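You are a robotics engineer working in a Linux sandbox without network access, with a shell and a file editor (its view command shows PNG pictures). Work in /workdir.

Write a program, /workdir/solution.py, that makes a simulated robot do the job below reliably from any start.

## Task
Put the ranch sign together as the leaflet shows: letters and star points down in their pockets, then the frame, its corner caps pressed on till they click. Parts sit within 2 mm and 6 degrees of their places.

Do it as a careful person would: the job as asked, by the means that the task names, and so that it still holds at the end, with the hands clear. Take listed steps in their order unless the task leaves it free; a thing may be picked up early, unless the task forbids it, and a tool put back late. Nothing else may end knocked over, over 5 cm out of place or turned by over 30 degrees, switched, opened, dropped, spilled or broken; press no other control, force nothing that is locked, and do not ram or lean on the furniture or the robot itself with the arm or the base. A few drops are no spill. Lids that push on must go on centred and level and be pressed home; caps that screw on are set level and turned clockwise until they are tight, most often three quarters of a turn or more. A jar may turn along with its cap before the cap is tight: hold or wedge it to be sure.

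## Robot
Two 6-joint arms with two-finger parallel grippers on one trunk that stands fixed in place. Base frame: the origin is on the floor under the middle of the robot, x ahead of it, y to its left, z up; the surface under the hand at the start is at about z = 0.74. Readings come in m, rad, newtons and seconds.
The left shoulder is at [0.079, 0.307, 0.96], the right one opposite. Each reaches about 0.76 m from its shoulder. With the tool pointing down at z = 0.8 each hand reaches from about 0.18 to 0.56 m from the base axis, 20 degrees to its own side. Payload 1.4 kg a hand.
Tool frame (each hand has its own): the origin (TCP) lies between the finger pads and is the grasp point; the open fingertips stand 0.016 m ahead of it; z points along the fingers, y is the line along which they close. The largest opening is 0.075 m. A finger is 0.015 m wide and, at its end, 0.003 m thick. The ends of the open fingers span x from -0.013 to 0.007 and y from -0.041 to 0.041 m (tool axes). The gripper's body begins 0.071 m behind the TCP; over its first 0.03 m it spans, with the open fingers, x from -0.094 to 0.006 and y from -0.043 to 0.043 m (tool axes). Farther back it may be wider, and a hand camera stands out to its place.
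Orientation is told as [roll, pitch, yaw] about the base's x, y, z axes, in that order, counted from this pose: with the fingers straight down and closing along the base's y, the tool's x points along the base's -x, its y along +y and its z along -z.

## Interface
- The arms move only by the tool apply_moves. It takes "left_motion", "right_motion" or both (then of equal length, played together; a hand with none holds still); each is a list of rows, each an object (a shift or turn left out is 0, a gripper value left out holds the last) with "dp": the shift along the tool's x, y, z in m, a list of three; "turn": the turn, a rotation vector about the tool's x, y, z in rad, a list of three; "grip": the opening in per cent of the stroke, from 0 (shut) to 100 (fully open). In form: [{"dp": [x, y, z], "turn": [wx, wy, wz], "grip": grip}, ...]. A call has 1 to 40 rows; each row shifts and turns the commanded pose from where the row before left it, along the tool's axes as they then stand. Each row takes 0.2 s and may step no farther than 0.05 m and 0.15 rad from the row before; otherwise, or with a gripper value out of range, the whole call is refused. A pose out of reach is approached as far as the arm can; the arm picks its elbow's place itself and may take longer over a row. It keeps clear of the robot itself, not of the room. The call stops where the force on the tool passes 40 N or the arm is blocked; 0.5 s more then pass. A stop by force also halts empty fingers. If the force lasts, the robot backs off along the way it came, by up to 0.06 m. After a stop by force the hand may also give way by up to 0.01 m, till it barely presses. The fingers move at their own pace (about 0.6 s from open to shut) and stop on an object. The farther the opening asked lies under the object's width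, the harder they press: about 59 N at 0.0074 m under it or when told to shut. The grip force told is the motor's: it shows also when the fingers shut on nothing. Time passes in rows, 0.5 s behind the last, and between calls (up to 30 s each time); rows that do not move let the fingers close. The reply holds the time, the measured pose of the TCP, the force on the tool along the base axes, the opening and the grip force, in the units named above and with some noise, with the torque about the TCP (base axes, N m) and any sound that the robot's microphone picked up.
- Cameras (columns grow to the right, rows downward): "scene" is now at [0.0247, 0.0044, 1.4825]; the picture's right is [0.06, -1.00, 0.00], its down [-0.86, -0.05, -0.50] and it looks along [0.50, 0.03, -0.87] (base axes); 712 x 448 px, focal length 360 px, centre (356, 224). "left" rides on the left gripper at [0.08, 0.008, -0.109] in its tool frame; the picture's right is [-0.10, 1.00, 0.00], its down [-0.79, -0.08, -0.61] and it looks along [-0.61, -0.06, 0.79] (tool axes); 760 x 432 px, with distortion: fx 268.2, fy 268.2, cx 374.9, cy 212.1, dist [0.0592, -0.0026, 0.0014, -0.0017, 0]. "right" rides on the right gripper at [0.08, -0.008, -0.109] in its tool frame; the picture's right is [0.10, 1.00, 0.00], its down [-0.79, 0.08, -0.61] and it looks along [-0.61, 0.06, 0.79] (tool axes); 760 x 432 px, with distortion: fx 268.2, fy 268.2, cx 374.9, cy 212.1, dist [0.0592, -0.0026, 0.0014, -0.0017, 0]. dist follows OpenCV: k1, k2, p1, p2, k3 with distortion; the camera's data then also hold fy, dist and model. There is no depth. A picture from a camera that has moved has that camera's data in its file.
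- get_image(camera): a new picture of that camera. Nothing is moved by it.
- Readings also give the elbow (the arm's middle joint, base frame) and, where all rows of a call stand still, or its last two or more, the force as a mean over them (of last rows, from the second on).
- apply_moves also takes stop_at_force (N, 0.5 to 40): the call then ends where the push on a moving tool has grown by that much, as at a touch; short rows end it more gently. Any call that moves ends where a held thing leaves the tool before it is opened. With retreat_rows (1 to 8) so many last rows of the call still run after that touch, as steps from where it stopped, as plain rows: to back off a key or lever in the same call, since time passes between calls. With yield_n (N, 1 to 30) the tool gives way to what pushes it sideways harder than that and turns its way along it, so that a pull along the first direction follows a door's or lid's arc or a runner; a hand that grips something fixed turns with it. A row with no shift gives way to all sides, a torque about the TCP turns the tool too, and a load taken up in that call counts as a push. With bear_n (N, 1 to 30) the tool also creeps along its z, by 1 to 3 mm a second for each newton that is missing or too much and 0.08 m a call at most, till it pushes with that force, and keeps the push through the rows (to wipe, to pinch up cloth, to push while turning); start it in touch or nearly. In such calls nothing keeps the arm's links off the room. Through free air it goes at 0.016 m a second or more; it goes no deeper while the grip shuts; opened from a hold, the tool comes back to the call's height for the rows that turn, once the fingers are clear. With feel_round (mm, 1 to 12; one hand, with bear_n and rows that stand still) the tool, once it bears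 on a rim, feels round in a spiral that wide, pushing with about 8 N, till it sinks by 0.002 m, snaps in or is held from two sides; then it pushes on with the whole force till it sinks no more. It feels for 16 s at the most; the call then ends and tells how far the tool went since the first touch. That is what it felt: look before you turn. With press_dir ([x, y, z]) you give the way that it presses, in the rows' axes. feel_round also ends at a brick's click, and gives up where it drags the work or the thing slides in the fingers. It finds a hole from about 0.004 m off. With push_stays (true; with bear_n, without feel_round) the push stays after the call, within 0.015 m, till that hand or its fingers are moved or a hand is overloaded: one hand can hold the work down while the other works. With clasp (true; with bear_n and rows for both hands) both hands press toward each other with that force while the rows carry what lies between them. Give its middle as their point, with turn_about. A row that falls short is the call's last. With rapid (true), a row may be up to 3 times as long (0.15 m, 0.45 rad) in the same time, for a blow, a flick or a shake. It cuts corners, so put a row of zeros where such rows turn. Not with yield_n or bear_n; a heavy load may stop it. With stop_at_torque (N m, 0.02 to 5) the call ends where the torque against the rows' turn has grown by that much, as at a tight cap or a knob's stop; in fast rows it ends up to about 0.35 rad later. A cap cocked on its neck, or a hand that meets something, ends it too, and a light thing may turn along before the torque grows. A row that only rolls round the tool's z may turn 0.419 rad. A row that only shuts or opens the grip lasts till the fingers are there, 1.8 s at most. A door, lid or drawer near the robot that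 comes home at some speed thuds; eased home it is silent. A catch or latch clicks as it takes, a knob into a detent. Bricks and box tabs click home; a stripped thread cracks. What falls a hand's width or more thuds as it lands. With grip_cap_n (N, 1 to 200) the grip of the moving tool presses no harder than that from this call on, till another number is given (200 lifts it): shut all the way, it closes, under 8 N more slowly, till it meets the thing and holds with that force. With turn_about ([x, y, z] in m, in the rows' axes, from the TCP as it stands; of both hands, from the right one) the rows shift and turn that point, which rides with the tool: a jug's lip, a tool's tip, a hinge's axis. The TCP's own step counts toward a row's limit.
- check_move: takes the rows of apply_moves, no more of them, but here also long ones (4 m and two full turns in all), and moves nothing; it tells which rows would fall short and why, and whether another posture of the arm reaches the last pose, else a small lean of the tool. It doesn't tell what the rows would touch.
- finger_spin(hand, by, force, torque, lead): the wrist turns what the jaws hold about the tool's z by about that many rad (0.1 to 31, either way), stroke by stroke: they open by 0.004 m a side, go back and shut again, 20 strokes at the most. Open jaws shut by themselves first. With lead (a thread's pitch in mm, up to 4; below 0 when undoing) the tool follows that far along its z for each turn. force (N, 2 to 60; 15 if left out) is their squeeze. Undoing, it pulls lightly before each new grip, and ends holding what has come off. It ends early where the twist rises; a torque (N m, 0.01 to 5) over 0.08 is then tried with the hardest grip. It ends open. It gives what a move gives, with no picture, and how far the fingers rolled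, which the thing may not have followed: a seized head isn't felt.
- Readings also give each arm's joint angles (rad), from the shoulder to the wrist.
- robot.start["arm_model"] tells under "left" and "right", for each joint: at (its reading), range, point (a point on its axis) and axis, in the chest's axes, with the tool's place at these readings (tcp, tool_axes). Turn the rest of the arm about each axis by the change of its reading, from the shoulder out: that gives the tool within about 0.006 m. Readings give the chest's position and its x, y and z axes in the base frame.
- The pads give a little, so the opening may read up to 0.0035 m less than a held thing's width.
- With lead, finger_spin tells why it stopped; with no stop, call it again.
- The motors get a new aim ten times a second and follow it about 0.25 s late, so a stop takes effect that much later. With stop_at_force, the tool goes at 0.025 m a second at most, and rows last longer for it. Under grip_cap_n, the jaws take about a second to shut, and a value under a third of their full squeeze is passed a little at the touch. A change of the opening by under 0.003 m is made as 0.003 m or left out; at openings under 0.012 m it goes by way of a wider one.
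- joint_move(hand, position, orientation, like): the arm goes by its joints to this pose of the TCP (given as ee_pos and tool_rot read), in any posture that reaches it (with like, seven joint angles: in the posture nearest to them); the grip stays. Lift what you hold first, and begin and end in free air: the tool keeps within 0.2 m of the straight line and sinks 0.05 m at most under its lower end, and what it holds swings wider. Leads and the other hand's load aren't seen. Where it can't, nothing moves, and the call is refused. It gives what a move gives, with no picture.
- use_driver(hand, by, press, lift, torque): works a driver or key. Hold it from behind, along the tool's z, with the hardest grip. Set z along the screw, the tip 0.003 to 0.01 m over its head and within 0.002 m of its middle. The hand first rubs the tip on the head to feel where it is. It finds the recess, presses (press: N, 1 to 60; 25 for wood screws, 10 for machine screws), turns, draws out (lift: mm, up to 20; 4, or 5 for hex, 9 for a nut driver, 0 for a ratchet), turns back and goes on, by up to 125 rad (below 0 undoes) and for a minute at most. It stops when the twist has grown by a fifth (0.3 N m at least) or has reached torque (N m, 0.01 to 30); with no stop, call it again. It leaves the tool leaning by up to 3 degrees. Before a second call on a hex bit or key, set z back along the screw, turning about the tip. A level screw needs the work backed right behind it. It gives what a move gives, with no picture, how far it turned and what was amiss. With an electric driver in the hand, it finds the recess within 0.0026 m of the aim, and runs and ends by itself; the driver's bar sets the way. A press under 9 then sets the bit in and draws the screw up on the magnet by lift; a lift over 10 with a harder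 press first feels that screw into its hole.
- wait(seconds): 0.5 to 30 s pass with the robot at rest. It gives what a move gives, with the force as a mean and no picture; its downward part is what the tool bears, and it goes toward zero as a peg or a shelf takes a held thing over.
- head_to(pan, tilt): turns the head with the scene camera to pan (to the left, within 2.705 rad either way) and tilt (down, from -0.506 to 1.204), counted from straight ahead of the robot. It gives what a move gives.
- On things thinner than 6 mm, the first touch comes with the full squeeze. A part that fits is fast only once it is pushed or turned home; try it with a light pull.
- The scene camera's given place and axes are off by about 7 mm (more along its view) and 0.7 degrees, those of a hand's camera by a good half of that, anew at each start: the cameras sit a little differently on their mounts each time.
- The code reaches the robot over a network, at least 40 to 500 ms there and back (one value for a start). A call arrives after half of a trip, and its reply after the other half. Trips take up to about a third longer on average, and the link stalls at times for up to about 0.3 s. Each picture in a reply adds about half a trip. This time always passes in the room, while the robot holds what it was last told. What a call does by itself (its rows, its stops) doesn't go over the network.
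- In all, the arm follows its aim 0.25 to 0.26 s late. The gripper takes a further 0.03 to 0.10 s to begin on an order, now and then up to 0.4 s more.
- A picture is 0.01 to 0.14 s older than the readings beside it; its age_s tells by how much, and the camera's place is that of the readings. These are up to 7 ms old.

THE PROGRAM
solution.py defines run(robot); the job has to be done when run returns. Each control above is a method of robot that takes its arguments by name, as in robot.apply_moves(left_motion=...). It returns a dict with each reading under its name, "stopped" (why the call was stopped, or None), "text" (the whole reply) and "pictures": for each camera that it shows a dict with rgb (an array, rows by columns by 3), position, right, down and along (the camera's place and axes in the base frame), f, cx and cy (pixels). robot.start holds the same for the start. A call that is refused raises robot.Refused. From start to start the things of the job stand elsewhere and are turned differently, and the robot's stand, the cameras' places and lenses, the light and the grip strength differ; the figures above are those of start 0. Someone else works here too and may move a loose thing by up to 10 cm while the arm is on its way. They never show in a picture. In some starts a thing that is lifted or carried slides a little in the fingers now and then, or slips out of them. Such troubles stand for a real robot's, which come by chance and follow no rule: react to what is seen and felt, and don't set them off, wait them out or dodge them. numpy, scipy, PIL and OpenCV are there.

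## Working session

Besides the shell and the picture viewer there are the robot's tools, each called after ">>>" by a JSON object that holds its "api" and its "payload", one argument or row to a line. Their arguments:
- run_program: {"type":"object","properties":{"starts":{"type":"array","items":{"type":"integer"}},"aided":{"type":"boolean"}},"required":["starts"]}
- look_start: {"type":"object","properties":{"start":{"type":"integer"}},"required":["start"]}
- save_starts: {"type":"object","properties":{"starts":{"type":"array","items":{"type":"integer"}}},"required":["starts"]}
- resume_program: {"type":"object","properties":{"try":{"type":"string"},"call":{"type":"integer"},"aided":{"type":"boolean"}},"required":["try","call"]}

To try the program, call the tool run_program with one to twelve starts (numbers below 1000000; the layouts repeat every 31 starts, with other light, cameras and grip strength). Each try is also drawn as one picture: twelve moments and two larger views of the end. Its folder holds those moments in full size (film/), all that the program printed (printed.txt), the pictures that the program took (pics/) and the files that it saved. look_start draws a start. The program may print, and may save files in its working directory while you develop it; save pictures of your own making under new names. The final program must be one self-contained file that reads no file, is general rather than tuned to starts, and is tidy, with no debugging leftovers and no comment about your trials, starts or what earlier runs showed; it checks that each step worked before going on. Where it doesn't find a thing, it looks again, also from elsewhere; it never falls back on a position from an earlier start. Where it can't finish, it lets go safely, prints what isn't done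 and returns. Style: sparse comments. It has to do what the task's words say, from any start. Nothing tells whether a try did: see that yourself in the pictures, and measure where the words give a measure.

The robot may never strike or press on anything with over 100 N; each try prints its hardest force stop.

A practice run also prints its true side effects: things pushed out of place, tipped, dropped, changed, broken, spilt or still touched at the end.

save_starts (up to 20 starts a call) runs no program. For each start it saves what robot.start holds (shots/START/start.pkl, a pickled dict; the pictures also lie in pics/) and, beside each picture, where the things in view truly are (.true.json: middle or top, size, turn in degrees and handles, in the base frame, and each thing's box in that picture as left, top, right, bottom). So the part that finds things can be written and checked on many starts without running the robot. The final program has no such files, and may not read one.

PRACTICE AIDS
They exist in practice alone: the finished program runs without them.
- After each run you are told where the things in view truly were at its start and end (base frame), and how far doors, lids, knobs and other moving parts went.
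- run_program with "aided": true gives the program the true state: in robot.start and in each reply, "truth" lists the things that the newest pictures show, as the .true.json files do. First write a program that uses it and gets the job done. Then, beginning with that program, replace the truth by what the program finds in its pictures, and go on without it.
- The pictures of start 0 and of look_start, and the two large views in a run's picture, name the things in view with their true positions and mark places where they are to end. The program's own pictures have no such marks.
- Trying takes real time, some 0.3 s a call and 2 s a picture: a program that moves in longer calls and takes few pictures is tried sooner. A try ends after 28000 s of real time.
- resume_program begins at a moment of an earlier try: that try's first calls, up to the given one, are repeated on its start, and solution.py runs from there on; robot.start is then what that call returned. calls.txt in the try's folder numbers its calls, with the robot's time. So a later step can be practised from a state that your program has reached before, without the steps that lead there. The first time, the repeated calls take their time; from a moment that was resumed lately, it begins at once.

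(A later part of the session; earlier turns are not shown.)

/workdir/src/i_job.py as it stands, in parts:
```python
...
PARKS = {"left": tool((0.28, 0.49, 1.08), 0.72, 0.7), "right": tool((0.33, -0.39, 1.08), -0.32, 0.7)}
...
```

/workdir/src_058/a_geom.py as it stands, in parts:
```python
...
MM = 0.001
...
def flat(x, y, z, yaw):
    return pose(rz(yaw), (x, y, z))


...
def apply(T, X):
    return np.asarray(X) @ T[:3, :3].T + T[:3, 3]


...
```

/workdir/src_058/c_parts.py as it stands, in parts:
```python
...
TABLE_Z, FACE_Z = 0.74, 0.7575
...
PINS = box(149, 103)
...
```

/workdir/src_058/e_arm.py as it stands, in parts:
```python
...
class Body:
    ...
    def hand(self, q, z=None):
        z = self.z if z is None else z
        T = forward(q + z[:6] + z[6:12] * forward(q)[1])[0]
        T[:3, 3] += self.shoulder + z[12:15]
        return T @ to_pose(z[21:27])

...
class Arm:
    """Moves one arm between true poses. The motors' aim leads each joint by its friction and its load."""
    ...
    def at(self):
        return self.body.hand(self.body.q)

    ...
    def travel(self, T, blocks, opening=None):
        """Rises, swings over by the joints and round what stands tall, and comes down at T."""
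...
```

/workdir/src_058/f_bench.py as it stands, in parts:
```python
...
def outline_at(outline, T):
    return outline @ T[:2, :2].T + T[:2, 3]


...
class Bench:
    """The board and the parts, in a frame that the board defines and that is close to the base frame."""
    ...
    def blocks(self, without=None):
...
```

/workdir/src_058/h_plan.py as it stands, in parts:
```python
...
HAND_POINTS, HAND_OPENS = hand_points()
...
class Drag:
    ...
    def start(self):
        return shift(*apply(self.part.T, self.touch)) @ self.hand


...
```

View /workdir/view/c.png

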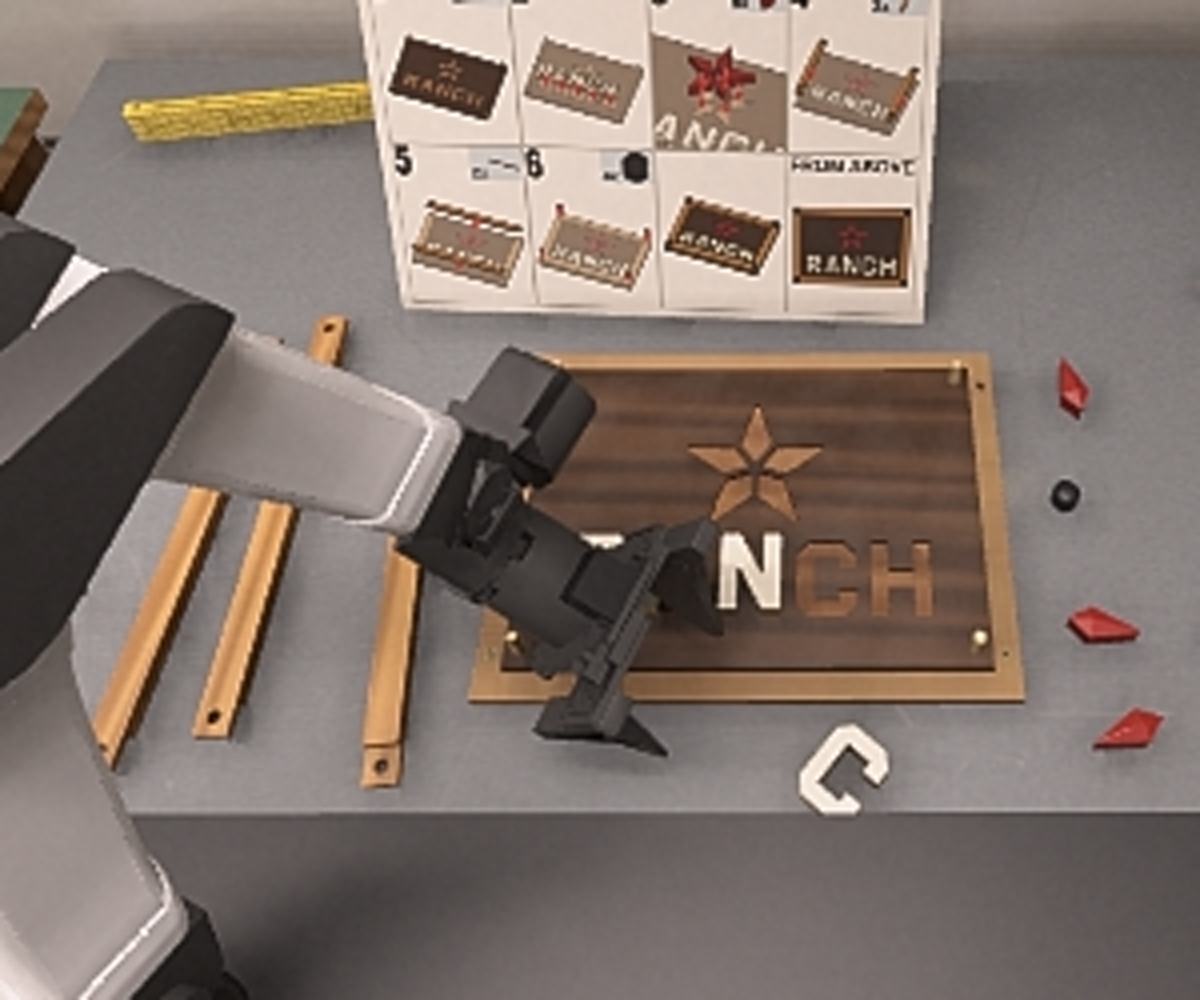

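```bash
cd /workdir/dev; cat > p252.py <<'E'
from common import *
def dev_stages(s): return s
class L:
    now={'left_tool_rot':[-0.009,-0.972,-1.972],'left_ee_pos':np.array([0.2556,0.0909,0.7943]),'left_gripper_width':0.075}
    def call(s,*a,**k): return {'stopped':None}
arm=Arm(L(),'left')
bench=Bench(flat(0.3846,0.049,FACE_Z,-np.pi/2))
def follow(path,loads=None,opening=None,**k):
    for q in path:
        T=arm.body.hand(q); X=apply(T,HAND_POINTS+HAND_OPENS*0.075); k=X[:,2].argmin()
        print(q.round(2),'tcp',T[:3,3].round(3),'lens',(T@arm.body.lens)[:3,3].round(3),'low',X[k].round(3),(HAND_POINTS[k]*1e3).round())
    raise SystemExit
arm.follow=follow
print(arm.body.q, arm.at[:3,3], (arm.at@arm.body.lens)[:3,3]); print(outline_at(PINS*MM,bench.board))
arm.travel(PARKS['left'],bench.blocks())
E
python p252.py; cat ../runs/062_start252/pics/093_left.json
```

```text
[-0.4147  0.3816  2.3894  0.3668 -0.972   1.5601] [0.2544 0.092  0.7928] [0.3153 0.2129 0.7883]
[[ 0.2816  0.198 ]
 [ 0.2816 -0.1   ]
 [ 0.4876 -0.1   ]
 [ 0.4876  0.198 ]]
[-0.41  0.34  2.38  0.42 -0.97  1.56] tcp [0.254 0.092 0.805] lens [0.315 0.213 0.801] low [0.332 0.211 0.782] [  98.   24. -102.]
[-0.41  0.31  2.37  0.46 -0.97  1.56] tcp [0.254 0.092 0.814] lens [0.315 0.213 0.809] low [0.332 0.211 0.791] [  98.   24. -102.]
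[-0.41  0.29  2.37  0.48 -0.97  1.56] tcp [0.254 0.092 0.818] lens [0.315 0.213 0.814] low [0.332 0.211 0.795] [  98.   24. -102.]
[-0.36  0.26  2.34  0.5  -0.93  1.49] tcp [0.273 0.106 0.825] lens [0.322 0.232 0.827] low [0.339 0.233 0.808] [  98.   24. -102.]
[-0.31  0.23  2.31  0.53 -0.88  1.41] tcp [0.291 0.122 0.833] lens [0.327 0.252 0.84 ] low [0.328 0.106 0.816] [ 6.  3. 16.]
[-0.25  0.2   2.29  0.55 -0.83  1.34] tcp [0.308 0.139 0.841] lens [0.329 0.272 0.855] low [0.346 0.128 0.823] [ 6.  3. 16.]
[-0.2   0.17  2.26  0.57 -0.79  1.26] tcp [0.322 0.157 0.851] lens [0.33  0.291 0.87 ] low [0.361 0.152 0.832] [ 6.  3. 16.]
[-0.15  0.14  2.23  0.59 -0.74  1.19] tcp [0.336 0.177 0.861] lens [0.328 0.31  0.885] low [0.375 0.176 0.841] [ 6.  3. 16.]
[-0.09  0.11  2.21  0.62 -0.69  1.11] tcp [0.347 0.197 0.872] lens [0.324 0.328 0.901] low [0.385 0.202 0.852] [ 6.  3. 16.]
[-0.04  0.08  2.18  0.64 -0.65  1.04] tcp [0.356 0.219 0.883] lens [0.318 0.344 0.917] low [0.394 0.229 0.863] [ 6.  3. 16.]
[ 0.01  0.05  2.15  0.66 -0.6   0.96] tcp [0.363 0.241 0.895] lens [0.31  0.359 0.933] low [0.399 0.256 0.875] [ 6.  3. 16.]
[ 0.07  0.02  2.13  0.69 -0.55  0.89] tcp [0.369 0.263 0.907] lens [0.302 0.373 0.949] low [0.402 0.283 0.888] [ 6.  3. 16.]
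[ 0.12 -0.01  2.1   0.71 -0.51  0.81] tcp [0.372 0.285 0.92 ] lens [0.291 0.385 0.965] low [0.402 0.31  0.901] [ 6.  3. 16.]
[ 0.17 -0.04  2.08  0.73 -0.46  0.74] tcp [0.373 0.307 0.934] lens [0.28  0.395 0.981] low [0.399 0.336 0.915] [ 6.  3. 16.]
[ 0.23 -0.07  2.05  0.75 -0.41  0.66] tcp [0.372 0.33  0.948] lens [0.269 0.403 0.996] low [0.394 0.362 0.929] [ 6.  3. 16.]
[ 0.28 -0.1   2.02  0.78 -0.37  0.59] tcp [0.369 0.351 0.962] lens [0.257 0.409 1.011] low [0.387 0.387 0.944] [ 6.  3. 16.]
[ 0.33 -0.13  2.    0.8  -0.32  0.51] tcp [0.364 0.372 0.976] lens [0.245 0.414 1.026] low [0.377 0.41  0.959] [ 6.  3. 16.]
[ 0.39 -0.16  1.97  0.82 -0.27  0.44] tcp [0.357 0.393 0.991] lens [0.233 0.417 1.04 ] low [0.365 0.432 0.974] [ 6.  3. 16.]
[ 0.44 -0.19  1.94  0.85 -0.23  0.37] tcp [0.348 0.412 1.005] lens [0.221 0.418 1.053] low [0.352 0.372 0.989] [ 6. -3. 16.]
[ 0.5  -0.22  1.92  0.87 -0.18  0.29] tcp [0.337 0.43  1.02 ] lens [0.21  0.418 1.066] low [0.347 0.391 1.003] [ 6. -3. 16.]
[ 0.55 -0.25  1.89  0.89 -0.13  0.22] tcp [0.325 0.447 1.035] lens [0.2   0.417 1.078] low [0.34  0.41  1.018] [ 6. -3. 16.]
[ 0.6  -0.28  1.86  0.91 -0.09  0.14] tcp [0.311 0.463 1.05 ] lens [0.191 0.415 1.09 ] low [0.332 0.429 1.033] [ 6. -3. 16.]
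[ 0.66 -0.31  1.84  0.94 -0.04  0.07] tcp [0.296 0.477 1.065] lens [0.183 0.412 1.101] low [0.322 0.446 1.049] [ 6. -3. 16.]
[ 0.69 -0.33  1.82  0.95 -0.01  0.02] tcp [0.286 0.486 1.075] lens [0.178 0.41  1.108] low [0.315 0.457 1.059] [ 6. -3. 16.]
[ 0.71 -0.34  1.81  0.96  0.01 -0.01] tcp [0.28 0.49 1.08] lens [0.176 0.409 1.111] low [0.31  0.463 1.064] [ 6. -3. 16.]
{"position": [0.3171, 0.2116, 0.7889], "right": [0.8922, -0.445, 0.0764], "down": [-0.0425, 0.0856, 0.9954], "along": [-0.4495, -0.8914, 0.0575], "f": 268.2, "cx": 374.9, "cy": 212.1, "fy": 268.2, "dist": [0.0592, -0.0026, 0.0014, -0.0017, 0], "model": "radial", "age_s": 0.05}
```

```bash
cd /workdir; cat > solution.py <<'E'
def run(robot):
    print({k: v for k, v in robot.start.items() if k.startswith(("left", "heard", "text"))})
    robot.get_image(camera="scene")
E
```

```text
(no output)
```

>>> {"api": "resume_program", "payload": {
  "try": "060_start252",
  "call": 74
}}

```text
start 252: the program ran to its end; ended at 167 s after 1 calls; force stops 0; side effects: none; picture: runs/063_start252/film.png
truly, at the start (base frame, m): wooden r letter middle [0.269, -0.348, 0.749], turned 151.0 degrees; wooden a letter middle [0.413, -0.239, 0.749], turned -121.0 degrees; wooden n letter middle [0.472, -0.329, 0.749], turned -98.0 degrees; wooden c letter middle [0.215, 0.017, 0.749], turned -126.0 degrees; wooden h letter middle [0.264, -0.436, 0.749], turned 36.0 degrees; star point middle [0.231, -0.191, 0.751], turned 19.0 degrees; star point middle [0.599, -0.331, 0.751], turned 28.0 degrees; star point middle [0.299, -0.186, 0.751], turned 167.0 degrees; star point middle [0.371, -0.371, 0.751], turned 23.0 degrees; star point middle [0.486, -0.189, 0.751], turned -79.0 degrees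; short frame rail middle [0.315, 0.286, 0.748], turned 6.0 degrees; long frame rail middle [0.389, 0.387, 0.748], turned 1.0 degrees; short frame rail middle [0.396, 0.538, 0.748], turned -171.0 degrees; long frame rail middle [0.37, 0.443, 0.748], turned -3.0 degrees; corner cap middle [0.397, -0.174, 0.748], turned -173.0 degrees; corner cap middle [0.298, -0.269, 0.748], turned 117.0 degrees
truly, at the end (base frame, m): wooden r letter middle [0.331, 0.151, 0.762], turned -90.0 degrees; wooden a letter middle [0.331, 0.1, 0.762], turned -90.0 degrees; wooden n letter middle [0.331, 0.049, 0.762], turned -90.0 degrees; wooden c letter middle [0.206, -0.012, 0.749], turned -130.0 degrees; wooden h letter middle [0.264, -0.436, 0.749], turned 36.0 degrees; star point middle [0.231, -0.191, 0.751], turned 19.0 degrees; star point middle [0.599, -0.331, 0.751], turned 28.0 degrees; star point middle [0.299, -0.186, 0.751], turned 167.0 degrees; star point middle [0.371, -0.371, 0.751], turned 23.0 degrees; star point middle [0.486, -0.189, 0.751], turned -79.0 degrees; short frame rail middle [0.315, 0.286, 0.748], turned 6.0 degrees; long frame rail middle [0.389, 0.387, 0.748], turned 1.0 degrees; short frame rail middle [0.396, 0.538, 0.748], turned -171.0 degrees; long frame rail middle [0.37, 0.443, 0.748], turned -3.0 degrees; corner cap middle [0.397, -0.174, 0.748], turned -173.0 degrees; corner cap middle [0.298, -0.269, 0.748], turned 117.0 degrees
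{'text': "clock: 166.0\nleft_ee_pos: [0.2922, 0.4855, 1.0741]\nleft_tool_rot: [0.028, -0.658, 0.651]\nleft_contact_force: [-0.6, -0.3, -3.0]\nleft_wrist_torque: [0.04, 0.02, -0.03]\nleft_gripper_width: 0.075\nleft_grip_force: 0.2\nleft_joint angles: [-0.66, -0.286, 0.0, 1.784, 0.988, 1.593, -0.007]\nleft_elbow: [0.0171, 0.2661, 1.213]\nright_ee_pos: [0.3415, -0.3945, 1.0878]\nright_tool_rot: [0.066, -0.742, -0.363]\nright_contact_force: [-0.1, 0.3, -0.2]\nright_wrist_torque: [-0.02, -0.04, -0.01]\nright_gripper_width: 0.0468\nright_grip_force: 0.1\nright_joint angles: [-0.361, -0.347, 0.0, 1.81, 0.937, 1.506, 0.002]\nright_elbow: [-0.005, -0.275, 1.208]\nleft joints allow a turn about the tool's z of: [2.094, -2.094]\nchest position: [0.0002, 0.0001, 0.9602]\nchest axes: [[1.0, 0.0, 0.0], [0.0, 1.0, 0.0], [0.0, 0.0, 1.0]]\nhead pan, tilt: [-0.002, 0.948]", 'left_ee_pos': [0.2922, 0.4855, 1.0741], 'left_tool_rot': [0.028, -0.658, 0.651], 'left_contact_force': [-0.6, -0.3, -3.0], 'left_wrist_torque': [0.04, 0.02, -0.03], 'left_gripper_width': 0.075, 'left_grip_force': 0.2, 'left_joint angles': [-0.66, -0.286, 0.0, 1.784, 0.988, 1.593, -0.007], 'left_elbow': [0.0171, 0.2661, 1.213], "left joints allow a turn about the tool's z of": [2.094, -2.094]}
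```

```bash
cd /workdir; cp final_058.py solution.py; ls runs | tail -2
```

```text
062_start252
063_start252
```

```bash
cd /workdir; cat > solution.py <<'E'
def run(robot):
    print(robot.start["text"])
    robot.get_image(camera="scene")
E
cat runs/060_start252/pics/095_right.json; cat runs/060_start252/pics/075_right.json
```

```text
{"position": [0.1996, -0.0234, 0.9482], "right": [0.5915, 0.8032, 0.0706], "down": [0.7982, -0.5956, 0.0898], "along": [0.1141, 0.0032, -0.9935], "f": 268.2, "cx": 374.9, "cy": 212.1, "fy": 268.2, "dist": [0.0592, -0.0026, 0.0014, -0.0017, 0], "model": "radial", "age_s": 0.057}{"position": [0.3337, -0.0704, 0.8355], "right": [-0.571, -0.8178, -0.0717], "down": [-0.1646, 0.0285, 0.9859], "along": [-0.8043, 0.5747, -0.1509], "f": 268.2, "cx": 374.9, "cy": 212.1, "fy": 268.2, "dist": [0.0592, -0.0026, 0.0014, -0.0017, 0], "model": "radial", "age_s": 0.052}
```

>>> {"api": "resume_program", "payload": {
  "try": "060_start252",
  "call": 75
}}

```text
start 252: the program ran to its end; ended at 170 s after 1 calls; force stops 0; side effects: none; picture: runs/064_start252/film.png
truly, at the start (base frame, m): wooden r letter middle [0.269, -0.348, 0.749], turned 151.0 degrees; wooden a letter middle [0.413, -0.239, 0.749], turned -121.0 degrees; wooden n letter middle [0.472, -0.329, 0.749], turned -98.0 degrees; wooden c letter middle [0.215, 0.017, 0.749], turned -126.0 degrees; wooden h letter middle [0.264, -0.436, 0.749], turned 36.0 degrees; star point middle [0.231, -0.191, 0.751], turned 19.0 degrees; star point middle [0.599, -0.331, 0.751], turned 28.0 degrees; star point middle [0.299, -0.186, 0.751], turned 167.0 degrees; star point middle [0.371, -0.371, 0.751], turned 23.0 degrees; star point middle [0.486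, -0.189, 0.751], turned -79.0 degrees; short frame rail middle [0.315, 0.286, 0.748], turned 6.0 degrees; long frame rail middle [0.389, 0.387, 0.748], turned 1.0 degrees; short frame rail middle [0.396, 0.538, 0.748], turned -171.0 degrees; long frame rail middle [0.37, 0.443, 0.748], turned -3.0 degrees; corner cap middle [0.397, -0.174, 0.748], turned -173.0 degrees; corner cap middle [0.298, -0.269, 0.748], turned 117.0 degrees
truly, at the end (base frame, m): wooden r letter middle [0.331, 0.151, 0.762], turned -90.0 degrees; wooden a letter middle [0.331, 0.1, 0.762], turned -90.0 degrees; wooden n letter middle [0.331, 0.049, 0.762], turned -90.0 degrees; wooden c letter middle [0.206, -0.012, 0.749], turned -130.0 degrees; wooden h letter middle [0.264, -0.436, 0.749], turned 36.0 degrees; star point middle [0.231, -0.191, 0.751], turned 19.0 degrees; star point middle [0.599, -0.331, 0.751], turned 28.0 degrees; star point middle [0.299, -0.186, 0.751], turned 167.0 degrees; star point middle [0.371, -0.371, 0.751], turned 23.0 degrees; star point middle [0.486, -0.189, 0.751], turned -79.0 degrees; short frame rail middle [0.315, 0.286, 0.748], turned 6.0 degrees; long frame rail middle [0.389, 0.387, 0.748], turned 1.0 degrees; short frame rail middle [0.396, 0.538, 0.748], turned -171.0 degrees; long frame rail middle [0.37, 0.443, 0.748], turned -3.0 degrees; corner cap middle [0.397, -0.174, 0.748], turned -173.0 degrees; corner cap middle [0.298, -0.269, 0.748], turned 117.0 degrees
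clock: 170.0
left_ee_pos: [0.2922, 0.4857, 1.0752]
left_tool_rot: [0.028, -0.66, 0.653]
left_contact_force: [0.3, 0.0, -1.7]
left_wrist_torque: [0.03, 0.03, -0.01]
left_gripper_width: 0.075
left_grip_force: 0.2
left_joint angles: [-0.661, -0.288, 0.0, 1.78, 0.988, 1.593, -0.007]
left_elbow: [0.0171, 0.2661, 1.213]
right_ee_pos: [0.2125, -0.0196, 0.8135]
right_tool_rot: [0.021, 0.572, -0.707]
right_contact_force: [-0.3, -0.2, 1.0]
right_wrist_torque: [-0.04, -0.03, -0.01]
right_gripper_width: 0.05
right_grip_force: 0.1
right_joint angles: [0.668, 0.522, 0.0, 2.119, 0.602, 1.007, 1.353]
right_elbow: [0.179, -0.206, 1.189]
right joints allow a turn about the tool's z of: [0.524, -3.491]
chest position: [0.0002, 0.0001, 0.9602]
chest axes: [[1.0, 0.0, 0.0], [0.0, 1.0, 0.0], [0.0, 0.0, 1.0]]
head pan, tilt: [-0.002, 0.948]
```

```bash
cd /workdir; cp final_058.py solution.py; ls runs | tail -2; ls runs/064*/film
```

```text
063_start252
064_start252
00_154s.png
01_154s.png
02_166s.png
03_166s.png
04_166s.png
05_166s.png
06_170s.png
07_170s.png
08_170s.png
09_170s.png
10_170s.png
11_170s.png
```

```bash
cd /workdir; cat > solution.py <<'E'
def run(robot):
    print(robot.start["text"])
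    robot.get_image(camera="scene")
E
```

```text
(no output)
```

>>> {"api": "resume_program", "payload": {
  "try": "060_start252",
  "call": 83
}}

```text
start 252: the program ran to its end; ended at 181 s after 1 calls; force stops 0; side effects: ranch c is still touched; ranch board is still touched; picture: runs/065_start252/film.png
truly, at the start (base frame, m): wooden r letter middle [0.269, -0.348, 0.749], turned 151.0 degrees; wooden a letter middle [0.413, -0.239, 0.749], turned -121.0 degrees; wooden n letter middle [0.472, -0.329, 0.749], turned -98.0 degrees; wooden c letter middle [0.215, 0.017, 0.749], turned -126.0 degrees; wooden h letter middle [0.264, -0.436, 0.749], turned 36.0 degrees; star point middle [0.231, -0.191, 0.751], turned 19.0 degrees; star point middle [0.599, -0.331, 0.751], turned 28.0 degrees; star point middle [0.299, -0.186, 0.751], turned 167.0 degrees; star point middle [0.371, -0.371, 0.751], turned 23.0 degrees; star point middle [0.486, -0.189, 0.751], turned -79.0 degrees; short frame rail middle [0.315, 0.286, 0.748], turned 6.0 degrees; long frame rail middle [0.389, 0.387, 0.748], turned 1.0 degrees; short frame rail middle [0.396, 0.538, 0.748], turned -171.0 degrees; long frame rail middle [0.37, 0.443, 0.748], turned -3.0 degrees; corner cap middle [0.397, -0.174, 0.748], turned -173.0 degrees; corner cap middle [0.298, -0.269, 0.748], turned 117.0 degrees
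truly, at the end (base frame, m): wooden r letter middle [0.331, 0.151, 0.762], turned -90.0 degrees; wooden a letter middle [0.331, 0.1, 0.762], turned -90.0 degrees; wooden n letter middle [0.331, 0.049, 0.762], turned -90.0 degrees; wooden c letter middle [0.207, -0.01, 0.749], turned -129.0 degrees; wooden h letter middle [0.264, -0.436, 0.749], turned 36.0 degrees; star point middle [0.231, -0.191, 0.751], turned 19.0 degrees; star point middle [0.599, -0.331, 0.751], turned 28.0 degrees; star point middle [0.299, -0.186, 0.751], turned 167.0 degrees; star point middle [0.371, -0.371, 0.751], turned 23.0 degrees; star point middle [0.486, -0.189, 0.751], turned -79.0 degrees; short frame rail middle [0.315, 0.286, 0.748], turned 6.0 degrees; long frame rail middle [0.389, 0.387, 0.748], turned 1.0 degrees; short frame rail middle [0.396, 0.538, 0.748], turned -171.0 degrees; long frame rail middle [0.37, 0.443, 0.748], turned -3.0 degrees; corner cap middle [0.397, -0.174, 0.748], turned -173.0 degrees; corner cap middle [0.298, -0.269, 0.748], turned 117.0 degrees
clock: 180.9
left_ee_pos: [0.2921, 0.4861, 1.0761]
left_tool_rot: [0.028, -0.662, 0.653]
left_contact_force: [0.3, 0.2, -1.5]
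left_mean force: [0.25, 0.24, -0.79]
left_wrist_torque: [-0.02, -0.01, 0.0]
left_gripper_width: 0.075
left_grip_force: 0.0
left_joint angles: [-0.661, -0.288, 0.0, 1.778, 0.99, 1.593, -0.007]
left_elbow: [0.017, 0.2661, 1.213]
right_ee_pos: [0.2144, -0.0157, 0.769]
right_tool_rot: [0.033, 0.567, -0.714]
right_contact_force: [0.6, 0.1, 0.3]
right_mean force: [0.88, 0.06, 0.56]
right_wrist_torque: [-0.24, 0.16, 0.09]
right_gripper_width: 0.0391
right_grip_force: 54.6
right_joint angles: [0.675, 0.654, 0.0, 2.138, 0.424, 1.007, 1.379]
right_elbow: [0.2011, -0.1871, 1.1689]
right joints allow a turn about the tool's z of: [0.524, -2.793]
chest position: [0.0002, 0.0001, 0.9602]
chest axes: [[1.0, 0.0, 0.0], [0.0, 1.0, 0.0], [0.0, 0.0, 1.0]]
head pan, tilt: [-0.002, 0.948]
```

```bash
cd /workdir; cp final_058.py solution.py; python - <<'E'
import cv2,glob,numpy as np
f=sorted(glob.glob('runs/065_start252/pics/*scene.png'))[-1]
im=cv2.imread(f); c=cv2.resize(im[170:420,230:530],None,fx=4,fy=4,interpolation=cv2.INTER_CUBIC)
cv2.imwrite('view/c.png',c)
E
```

```text
(no output)
```

View /workdir/view/c.png

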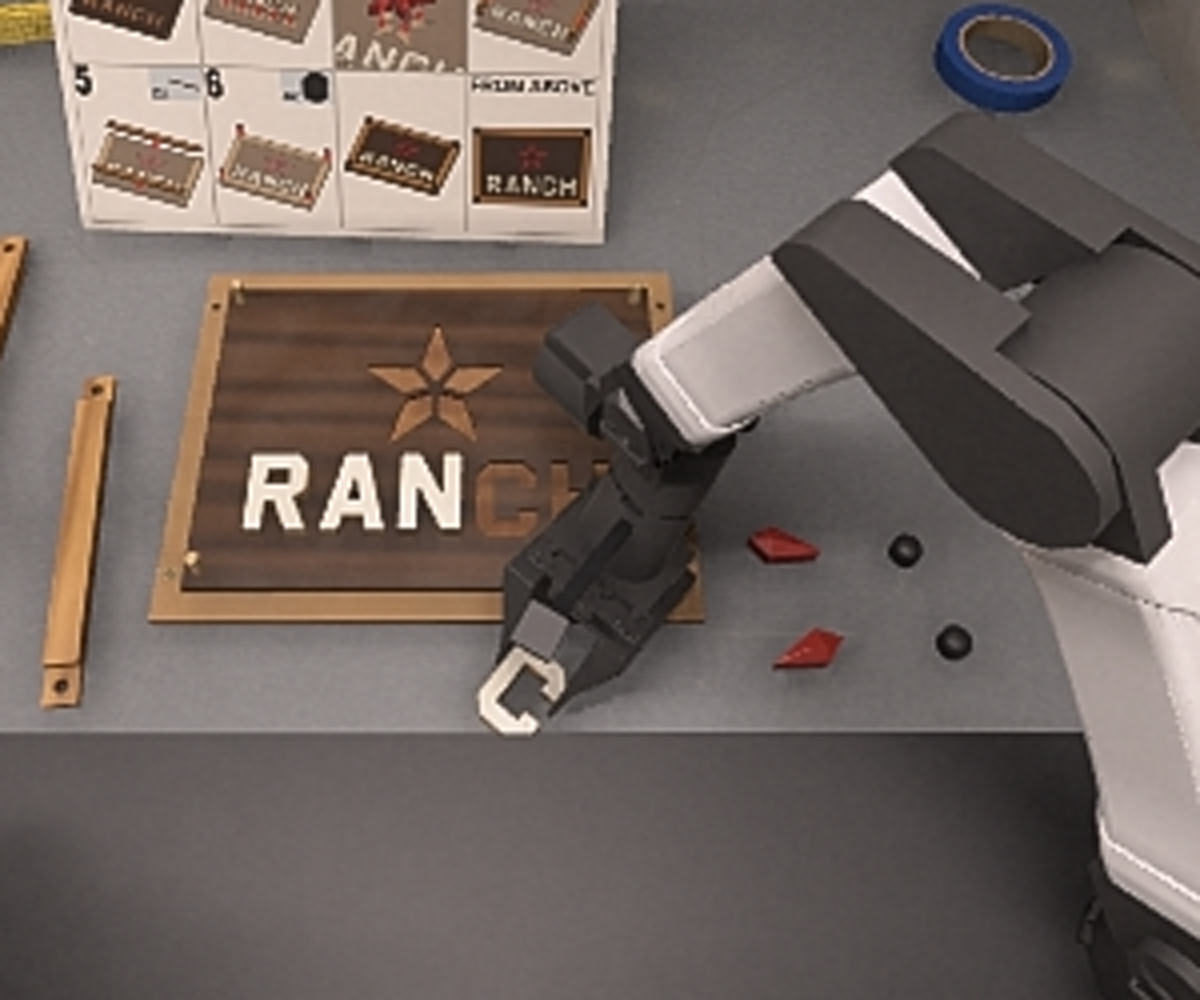

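```bash
cd /workdir; ls -t dev | head -40; cat src/g_survey.py; cat dev/devblock.py; cat dev/ed.py
```

```text
p252.py
devblock.py
ends.py
e163.py
e162.py
tr.py
e161.py
e160.py
t160.py
fp.py
e15g.py
e15f.py
z10.py
e15e.py
z9.py
e15d.py
z8.py
e15c.py
e15b.py
e15a.py
z7.py
e14b.py
z6.py
e14a.py
z5.py
z4.py
z3.py
z2.py
z1.py
e43.py
e42.py
y7.py
y6.py
states.pkl
y5.py
y4.py
sm.py
e41.py
y3.py
e40.py


# ---------------------------------------------------------------- the table from the head's camera

CELL = 0.002
TABLE = np.array([(-0.64, -0.218), (0.64, -0.218), (0.64, 0.46), (-0.64, 0.46)])


def ramp(x, zero, one):
    return np.clip((x - zero) / (one - zero), 0, 1).astype(np.float32)


def disc(size):
    return cv2.getStructuringElement(cv2.MORPH_ELLIPSE, (size, size))


def blobs(mask, least):
    _, labels, stats, _ = cv2.connectedComponentsWithStats(mask.astype(np.uint8))
    return [np.argwhere(labels == k)[:, ::-1] for k in np.argsort(-stats[:, 4]) if k and stats[k, 4] >= least]


class Chart:
    """A picture laid flat on a level plane; columns run along x and rows along y."""

    def __init__(self, view, camera, low, high, z, cell=CELL):
        self.eye, self.low, self.z, self.cell = camera[:3, 3], np.array(low), z, cell
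        self.xy = np.stack(np.meshgrid(*(np.arange(a, b, cell) for a, b in zip(low, high))), -1)
        uv = view.project(apply(inv(camera), np.insert(self.xy, 2, z, -1)))
        self.rgb, self.seen = view.read(uv.clip(-1e4, 1e4), view.rgb), view.inside(uv)

    def cast(self, X, z):
        """Where the rays through these points meet another height."""
        return self.eye + (X - self.eye) * (self.eye[2] - z) / np.maximum(self.eye[2] - X[..., 2:], 0.02)

    def cells(self, X):
        return (self.cast(X, self.z)[..., :2] - self.low) / self.cell

    def point(self, cell, z):
        return self.cast(np.insert(self.low + np.array(cell) * self.cell, 2, self.z, -1), z)

    def cover(self, X, grow=0):
        mask = np.zeros(self.seen.shape, np.uint8)
        cv2.fillConvexPoly(mask, np.round(hull(self.cells(X))).astype(np.int32), 1)
        return cv2.dilate(mask, disc(1 + 2 * grow)) > 0

    def turned(self, image, yaw):
        """The image turned so that the direction yaw runs along its rows, and the way back."""
        size = int(np.hypot(*image.shape))
        M = np.c_[rz(yaw)[:2, :2], np.array(image.shape[::-1]) / 2 - rz(yaw)[:2, :2] @ (size / 2, size / 2)]
        return cv2.warpAffine(image, M, (size, size), flags=cv2.INTER_LINEAR | cv2.WARP_INVERSE_MAP), M


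def best_of(score):
    _, top, _, at = cv2.minMaxLoc(score)
    return top, np.array(at, float)


def find_board(view):
    chart = Chart(view, view.told, (0.22, -0.4), (0.85, 0.5), FACE_Z, 0.004)
    r, g, b = np.moveaxis(chart.rgb / np.median(chart.rgb[chart.seen], 0), -1, 0)
    brown, found = np.float32((r > 1.25 * b) & (r > 1.1 * g) & chart.seen), []
    for yaw in np.arange(-120, -59, 4) * DEG:
        image, back = chart.turned(brown, yaw)
        top, at = best_of(2 * cv2.blur(image, (89, 67)) - cv2.blur(image, (99, 77)))
        found.append((top, yaw, *chart.point(back @ (*at, 1), FACE_Z)))
    _, yaw, x, y, z = max(found)
    return flat(x, y, z, yaw)


class Survey:
    """Finds the loose parts, and whatever else stands on the table, by their colours and outlines."""

    def __init__(self, view, bench=None, hands=(), camera=None, kinds=KINDS):
        self.view, self.bench, self.kinds = view, bench or Bench(find_board(view)), kinds
        self.camera = self.aim_camera(bench is None) if camera is None else camera
        if self.camera is None:
            return
        bench = self.bench
        table = apply(bench.board, np.insert(TABLE, 2, TABLE_Z - FACE_Z, 1))
        chart = self.chart = Chart(view, self.camera, table.min(0)[:2] - 0.05, table.max(0)[:2] + 0.03, FACE_Z)
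        self.known = (chart.cover(table) | chart.cover(table + (0, 0, 0.018))) & chart.seen
        self.board = chart.cover(apply(bench.board, BOARD.V), 1)
        r, g, b = np.moveaxis(chart.rgb / self.table_grey(), -1, 0)
        brightest = np.maximum(r, np.maximum(g, b))
        self.cream, self.red = ramp(np.minimum(g, b), 1.12, 1.42), ramp(r - 1.9 * g + 0.5 * b, -0.1, 0.2)
        self.wood = ramp(r - b, 0.25, 0.5) * ramp(g, 0.7, 0.9) * ramp(np.abs(b / (g + 0.01) - 0.68), 0.17, 0.1)
        self.dark = ramp(brightest, 0.72, 0.5) * ramp(r - b, 0.2, 0.08)
        self.vivid = brightest - np.minimum(r, np.minimum(g, b)) > 0.35
        self.known &= cv2.morphologyEx(np.uint8(brightest < 0.62) * ~self.board, cv2.MORPH_OPEN, disc(17)) == 0
        if camera is None:
            bench.leaflet = self.find_leaflet() or bench.leaflet
        if bench.leaflet:
            self.known &= ~chart.cover(bench.leaflet.sheet, 2)
        for points in hands:
            self.known &= ~chart.cover(points, 3)
        for part in bench.parts:
            if part.kind.whole in kinds:
                self.known &= ~chart.cover(apply(part.T, part.kind.shape.V), 1)

    def aim_camera(self, first):
        """Where the camera is, by the board's outline. The first picture fixes the board's own place."""
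        bench, told = self.bench, self.view.told
        rows = [row for row in bench.scenery(told) if row[2] is True or row[2].place is not None]
        fit = self.view.fit([row[:2] for row in rows], range(len(rows)), inv(told) @ bench.board,
                            spread(15, 15, 8, 0.7, 0.7, 2), (16, 8, 3, 2), 3)
        if fit.share < 0.4:
            return None
        if first:
            bench.board = level(told @ fit.T, FACE_Z)
        return bench.board @ inv(fit.T)

    def table_grey(self):
        rgb, free = self.chart.rgb, self.known & ~self.board
        grey = np.median(rgb[free], 0)
        n = rgb / grey
        bare = np.float32(free & (np.ptp(n, axis=-1) < 0.15) & (n[..., 1] > 0.6) & (n[..., 1] < 1.25))
        return (cv2.blur(rgb * bare[..., None], (41, 41)) + 0.1 * grey) / (cv2.blur(bare, (41, 41)) + 0.1)[..., None]

    def find_leaflet(self):
        """The upright white sheet, as an obstacle that leans back from its foot."""
        view, chart = self.view, self.chart
        grey = np.median(chart.rgb[self.known & ~self.board], 0)
        white = np.uint8((view.even > np.minimum(1.35 * grey, 235)).all(-1))
        white[int(0.62 * view.h):] = 0
        for pixels in blobs(white, 1500)[:3]:
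            outline = np.float32(hull(pixels))
            quad = cv2.approxPolyDP(outline, 0.03 * cv2.arcLength(outline, True), True)[:, 0]
            if len(quad) != 4:
                continue
            quad = quad[np.argsort(-quad[:, 1])]
            rays = apply(self.camera, np.c_[(quad - view.c) / view.f, np.ones(4)])
            A, B, C, D = chart.cast(rays, TABLE_Z)
            if not 0.2 < norm(A - B) < 0.6 or norm(A + B - 2 * self.bench.board[:3, 3]) > 0.9:
                continue
            top = np.clip(chart.eye[2] - (chart.eye[2] - TABLE_Z) * norm(A - B) / norm(C - D), 0.9, 1.1)
            C, D = chart.cast(rays[2:], top)
            along = (B - A) / norm(B - A)
            normal = np.cross(along, (C + D - A - B) / 2)
            normal *= np.sign(normal @ (chart.eye - A)) / norm(normal)
            back = -0.25 * normal[:2] / norm(normal[:2])
            feet = [A[:2] - 0.005 * along[:2], B[:2] + 0.005 * along[:2]]
            block = Block(feet + [p + back for p in feet], top, (normal, normal @ A + 0.005))
            block.sheet = np.array([A, B, C, D])
            return block

    def stencil(self, kind, T, origin, size):
        """Weights for a part's look at T: for its top or whole outline, and against a rim round it."""
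        X, fine = apply(T, kind.shape.V), np.zeros((4 * size, 4 * size), np.uint8)
        cells = self.chart.cells(X) - origin
        loops = [cells[loop] for loop in kind.shape.faces[-1][0]] if kind in LETTER_KINDS else [hull(cells)]
        cv2.fillPoly(fine, [np.round(4 * loop + 1.5).astype(np.int32) for loop in loops], 255)
        inside = cv2.GaussianBlur(cv2.resize(fine, (size, size), interpolation=cv2.INTER_AREA) / np.float32(255),
                                  (0, 0), 0.6)
        weights = (2 * inside - 1) * cv2.dilate(np.uint8(inside > 0.5), disc(7))
        return np.float32(weights / np.abs(weights).sum())

    def small_parts(self, kinds, colour):
        """Candidates as (score, part) at each patch of this colour."""
        chart, found = self.chart, []
        size = 2 * int(kinds[0].radius / CELL + 9)
        field = np.pad((2 * colour - 1) * self.known, size)
        solid = cv2.morphologyEx(np.uint8(colour * self.known > 0.5), cv2.MORPH_OPEN, disc(3))
        for cells in blobs(cv2.morphologyEx(solid, cv2.MORPH_CLOSE, disc(5)), 25)[:14]:
            middle = cells.mean(0).round()
            low, high = np.minimum(cells.min(0) + 3, middle - 6), np.maximum(cells.max(0) - 3, middle + 6)
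            (x0, y0), (x1, y1) = (low + size // 2).astype(int), (high + 3 * size // 2).astype(int)
            floor = self.bench.floor(chart.point(middle, FACE_Z + 0.01))
            spot = chart.point(middle, floor + 0.012)
            for kind in kinds:
                yaws = np.arange(0, kind.period or 1e-6, 7.5 * DEG)
                scores = np.array([cv2.matchTemplate(field[y0:y1, x0:x1], self.stencil(
                    kind, flat(*spot[:2], floor, yaw), middle - size // 2, size), cv2.TM_CCORR) for yaw in yaws])
                for _ in range(1 + int(len(cells) * CELL ** 2 > 2.2 * kind.radius ** 2) * 2):
                    k, j, i = np.unravel_index(scores.argmax(), scores.shape)
                    at = chart.point(low + (i, j), floor + 0.012)
                    found.append((scores[k, j, i], Part(kind, flat(*at[:2], floor, yaws[k]))))
                    scores[:, max(j - 6, 0):j + 7, max(i - 6, 0):i + 7] = -1
        return found

    def rails(self):
        chart, found = self.chart, []
        face = chart.cover(apply(self.bench.board, np.insert(box(0.16, 0.114), 2, 0, 1)), 0)
        field = np.float32((2 * self.wood - 1) * (self.known & (face | ~self.board)))
        field = cv2.resize(field, None, fx=0.5, fy=0.5, interpolation=cv2.INTER_AREA)
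        for yaw in np.arange(0, 180, 1.5) * DEG:
            image, back = chart.turned(field, yaw)
            for kind in (LONG, SHORT):
                n = 2 * int(kind.outline[:, 0].max() / CELL / 2) + 1
                inside, longer, wider = (cv2.boxFilter(image, -1, size, normalize=False)
                                         for size in ((n, 5), (n + 12, 5), (n, 9)))
                score = (0.5 * inside / (5 * n) - 0.3 * (longer - inside) / 60 - 0.2 * (wider - inside) / (4 * n))
                score[inside < 0.3 * 5 * n] = 0
                for _ in range(3):
                    top, at = best_of(score)
                    if top < 0.4:
                        break
                    cv2.rectangle(score, tuple((at - (n, 3)).astype(int)), tuple((at + (n, 3)).astype(int)), 0, -1)
                    cell = 2 * (back @ (*at, 1)) + 0.5
                    floor = self.bench.floor(chart.point(cell, FACE_Z + 0.016))
                    found.append((top, Part(kind, flat(*chart.point(cell, floor + 0.016)[:2], floor, yaw))))
        return found

    def loose_parts(self):
        """The best candidates that don't overlap, no more of a kind than are still to be placed."""
        found = (self.small_parts(LETTER_KINDS, self.cream) + self.small_parts([STAR], self.red)
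                 + self.small_parts([CAP], self.dark) + self.rails())
        parts, taken = [], np.zeros(self.known.shape, bool)
        for score, part in sorted(found, key=lambda row: -row[0]):
            kind = part.kind
            if (score < 0.45 or kind not in self.kinds or any(alike(p, part) for p in self.bench.ruled_out)
                    or sum(p.kind.whole is kind for p in parts + self.bench.parts) >= len(kind.places)):
                continue
            cover = self.chart.cover(apply(part.T, np.insert(kind.outline, 2, kind.height, 1)))
            if (cover & taken).sum() < 0.25 * cover.sum():
                part.score = score  #DEV
                parts.append(part)
                taken |= cover
        return parts

    def obstacles(self, parts):
        chart, rest = self.chart, (self.vivid | (self.cream > 0.5)) & self.known & ~self.board
        for part in parts:
            rest &= ~chart.cover(apply(part.T, part.kind.shape.V), 4)
        things = [chart.point(cells, TABLE_Z + 0.012)[:, :2] for cells in blobs(cv2.erode(np.uint8(rest), disc(3)), 60)]
        return [Block(grown(hull(P), 0.003), TABLE_Z + 0.045) for P in things]


# ================================================================ DEV ONLY
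import os, sys, pickle, time, traceback
np.set_printoptions(suppress=True, precision=3, linewidth=200)
_OUT, _LOG, _SIGHTS, _STATE = None, [], [], {}
def note(*a, **k):
    print(*[str(x).replace('  ', ' ').replace('  ', ' ') if isinstance(x, np.ndarray) else x for x in a], **k, file=_OUT, flush=True)
def mmdeg(T): return (to_vec(T) / spread(1, 1, 1, 1, 1, 1)).round(1)
def mishap():
    e = sys.exc_info()[1]
    return (str(e)[:110],) if isinstance(e, Trouble) else (traceback.format_exc(),)
_RESTS = []
def keep_rest(a, n): _RESTS.append((a.side, n, a.goal.copy(), a.play.copy(), a.load.copy(), np.array([np.zeros(6) + t for t in a.trim]), a.body.q.copy(), bool(a.held), len(_LOG)))
def dev_stages(S): return [S[k] for k in _CFG.get('stages', range(5))]
def keep_sight(s):
    b, a = s.bench, s.arm
    _SIGHTS.append(dict(n=len(_LOG), side=a.side, z=a.body.z.copy(), P=a.body.P.copy(), q=a.body.q.copy(), spot=a.body.spot, width=a.width,
                        grasp=a.grasp, taken=a.taken, held=b.parts.index(a.held) if a.held in b.parts else None, board=b.board,
                        parts=[((KINDS + TUMBLED).index(p.kind), p.T, p.place) for p in b.parts], by=sys._getframe(2).f_code.co_name))
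    note('#%d' % len(_LOG), end=' ')
_NAMES = {'wooden %s letter' % k.name.lower(): k for k in LETTER_KINDS}
_NAMES.update({'star point': STAR, 'short frame rail': SHORT, 'long frame rail': LONG, 'corner cap': CAP})
def truth_of(part, goal):
    T = [t for t in _LOG[-1]['reply'].get('truth', []) if _NAMES.get(t['name']) is part.kind.whole]
    if not T: return ''
    t = min(T, key=lambda t: norm(t['centre'] - goal[:3, 3]))
    return 'TRUTH z%.4f tilt %s' % (t['centre'][2], t['tilt']) + (' at %.4f %.4f turn %s' % (*t['centre'][:2], t.get('turn', t.get('yaw'))) if part.kind in RAILS else '') if norm(t['centre'] - goal[:3, 3]) < .04 else ''
class Logged:
    def __init__(s, robot): s.robot, s.start, s.Refused = robot, robot.start, robot.Refused
    def __getattr__(s, name):
        def f(**k):
            r = getattr(s.robot, name)(**k); c = dict(r)
            if c.get('pictures'): c['pictures'] = {n: {a: b for a, b in p.items() if a != 'rgb'} for n, p in c['pictures'].items()}
            _LOG.append(dict(name=name, args=k, reply=c))
            if r.get('stopped'): note('STOP', r['stopped'][:150])
            if r.get('heard'): note('HEARD', r['heard'], end=' ')
            return r
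        return f
_run = run
def run(robot):
    global _OUT
    _OUT, t0 = open('out.txt', 'w'), time.time()
    _modes()
    try: _run(Logged(robot))
    except Exception: traceback.print_exc(file=_OUT); print('CRASH')
    finally:
        note('\nreal', round(time.time() - t0), 'cpu', round(time.process_time()), 'clock', max(l['reply'].get('clock', 0) for l in _LOG))
        pickle.dump(dict(log=_LOG, sights=_SIGHTS, rests=_RESTS), open('log.pkl', 'wb'))
def _modes():
    if _CFG.get('until'):
        advance = Job.advance
        def limited(job, kinds):
            if job.link.now['clock'] > _CFG['until']: raise KeyError('time is up')
            advance(job, kinds)
        Job.advance = limited
    if _CFG.get('far') or _CFG.get('only'):
        ignored, loose, look = [], Bench.loose, Job.look
        def far_look(job):
            first = job.bench is None
            look(job)
            if first and _CFG.get('only'):
                for p in job.bench.parts:
                    if min(norm(p.T[:2, 3] - xy) for xy in _CFG['only']) > .03: ignored.append(Part(p.kind, p.T))
                    else: p.doubted = True
            elif first:
                ignored.extend(Part(p.kind, p.T) for p in job.bench.parts if p.score < .68 or
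                               min(norm((p.T[:3, 3] - a.body.shoulder)[:2]) for a in job.arms) < .63 or Planner(job.bench, job.arms, p, job.sour).best())
        Job.look = far_look
        Bench.loose = lambda b, kinds=KINDS: [p for p in loose(b, kinds) if kinds is KINDS or not any(alike(p, q) for q in ignored)]
        Bench.lacking = lambda b, kinds: [p.kind for p in b.loose(kinds)]
    if _CFG.get('drop'):
        fit_in, left = Job.fit_in, list(_CFG['drop'])
        def dropping(job, move):
            arm, part = move.arm, move.part
            todo = [d for d in left if d[0] == part.kind.name[:3]]
            if not todo: return fit_in(job, move)
            left.remove(todo[0])
            _, how, height = todo[0]
            if how == 'place':
                T = shift(z=height) @ move.end @ to_pose([0.004, 0.01, 0, 0.2, 0.3, 0.2])
            else:
                planner = Planner(job.bench, job.arms, part, job.sour)
                A = shift(z=height) @ pose(rx(how * DEG) if part.kind in RAILS else ry(how * DEG))
                T = planner.refuge(np.where([hold == (arm, move.grasp) for hold in planner.holds], 0, np.inf), A)
                if not T: note('NO DROP SPOT'); return fit_in(job, move)
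                T = T[1]
            job.hover(arm, T)
            arm.grip(0.06)
            arm.go(shift(*(0.03 * T[:3, 2] + (0, 0, 0.02))) @ arm.at)
            arm.held = None
            raise Trouble('DROPPED ON PURPOSE')
        Job.fit_in = dropping
    if _CFG.get('roll'):
        rolls, fake = [_CFG['roll']], {k: tumbled_rails(k, half, top)[1] for k, half, top in ((SHORT, 114, True), (LONG, 160, False))}
        advance0, thought = Job.advance, Job.lies_as_thought
        def advance(job, kinds):
            parts = job.bench.loose(kinds)
            if rolls[0] and all(p.kind in RAILS and not p.doubted for p in parts):
                rolls[0] -= 1
                for part in parts:
                    kind, T = part.kind, part.T
                    part.kind, part.T = fake[kind], T @ pose(rz(-np.pi / 2)); TUMBLED.append(part.kind)
                    GRASPS[part.kind] = GRASPS[[k for k in TUMBLED if k.whole is kind][1]]
                    move = Planner(job.bench, job.arms, part, job.sour).best()
                    if move:
                        job.carry(move); note('ROLLED'); part.kind = [k for k in TUMBLED if k.whole is kind][1]; TUMBLED.pop(); return
                    part.kind, part.T = kind, T; TUMBLED.pop()
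            job.setbacks.clear(); advance0(job, kinds)
        Job.advance = advance
        Job.lies_as_thought = lambda job, move: move.part.kind in fake.values() or thought(job, move)
    if _CFG.get('assume'):
        look0 = Job.look
        def assuming(job):
            first = job.bench is None
            look0(job)
            if first:
                b, done = job.bench, [k for kinds in STAGES[:_CFG['stages'][0]] for k in kinds]
                b.parts = []
                for k in done:
                    for n in range(len(k.places)):
                        p = Part(k, b.goal(k, n)); p.place, p.sure = n, True; b.parts.append(p)
                for n in _CFG.get('longs', ()):
                    p = Part(LONG, b.goal(LONG, n)); p.place, p.sure = n, True; b.parts.append(p)
                look0(job)
                for p in b.parts: p.doubted = False
                for n in _CFG.get('fresh', ()):
                    b.parts = [p for p in b.parts if p.kind is not LONG or p.place is not None]
                    p = Part(LONG, b.goal(LONG, n)); p.place, p.sure = n, True; b.parts.append(p)
        Job.look = assuming
    if _CFG.get('miss'):
        thread0, missed = Job.thread, set()
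        def missing(job, arm, goal, entry):
            kind = arm.held.kind
            key = (kind, tuple(goal[:2, 3].round(2)))
            if kind not in RAILS or key in missed: return thread0(job, arm, goal, entry)
            near, flip = holes(kind)[0], job.flip
            turn = (-1) ** len(missed) * 0.007 / (2 * abs(near[0]))
            job.flip = 0
            try: done = thread0(job, arm, goal @ pose(rz(turn), near) @ shift(*-near), entry)
            finally: job.flip = flip
            if done: missed.add(key)
            return done
        Job.thread = missing
    if _CFG.get('stars'):
        look1 = Job.look
        def starred(job):
            first = job.bench is None
            look1(job)
            if first:
                b = job.bench
                for p in [p for p in b.parts if p.kind is STAR and b.floor(p.T[:2, 3]) > TABLE_Z]: b.parts.remove(p)
                for n in _CFG['stars']:
                    p = Part(STAR, b.goal(STAR, n)); p.place, p.sure = n, True; b.parts.append(p)
                look1(job)
                for p in b.parts: p.doubted = False
        Job.look = starred
def path(p): return p if p.startswith('/') else '/workdir/src/'+p+('' if p.endswith('.py') else '.py')
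def sub(p,*pairs):
    p=path(p); s=open(p).read()
    for a,b in pairs:
        if s.count(a)!=1: print('!!! MISS',p,s.count(a),a[:90]); continue
        s=s.replace(a,b)
    open(p,'w').write(s)
def cut(p,a,b,new):
    p=path(p); s=open(p).read(); i=s.index(a); j=s.index(b,i+1) if b else len(s)
    open(p,'w').write(s[:i]+new+s[j:])
```

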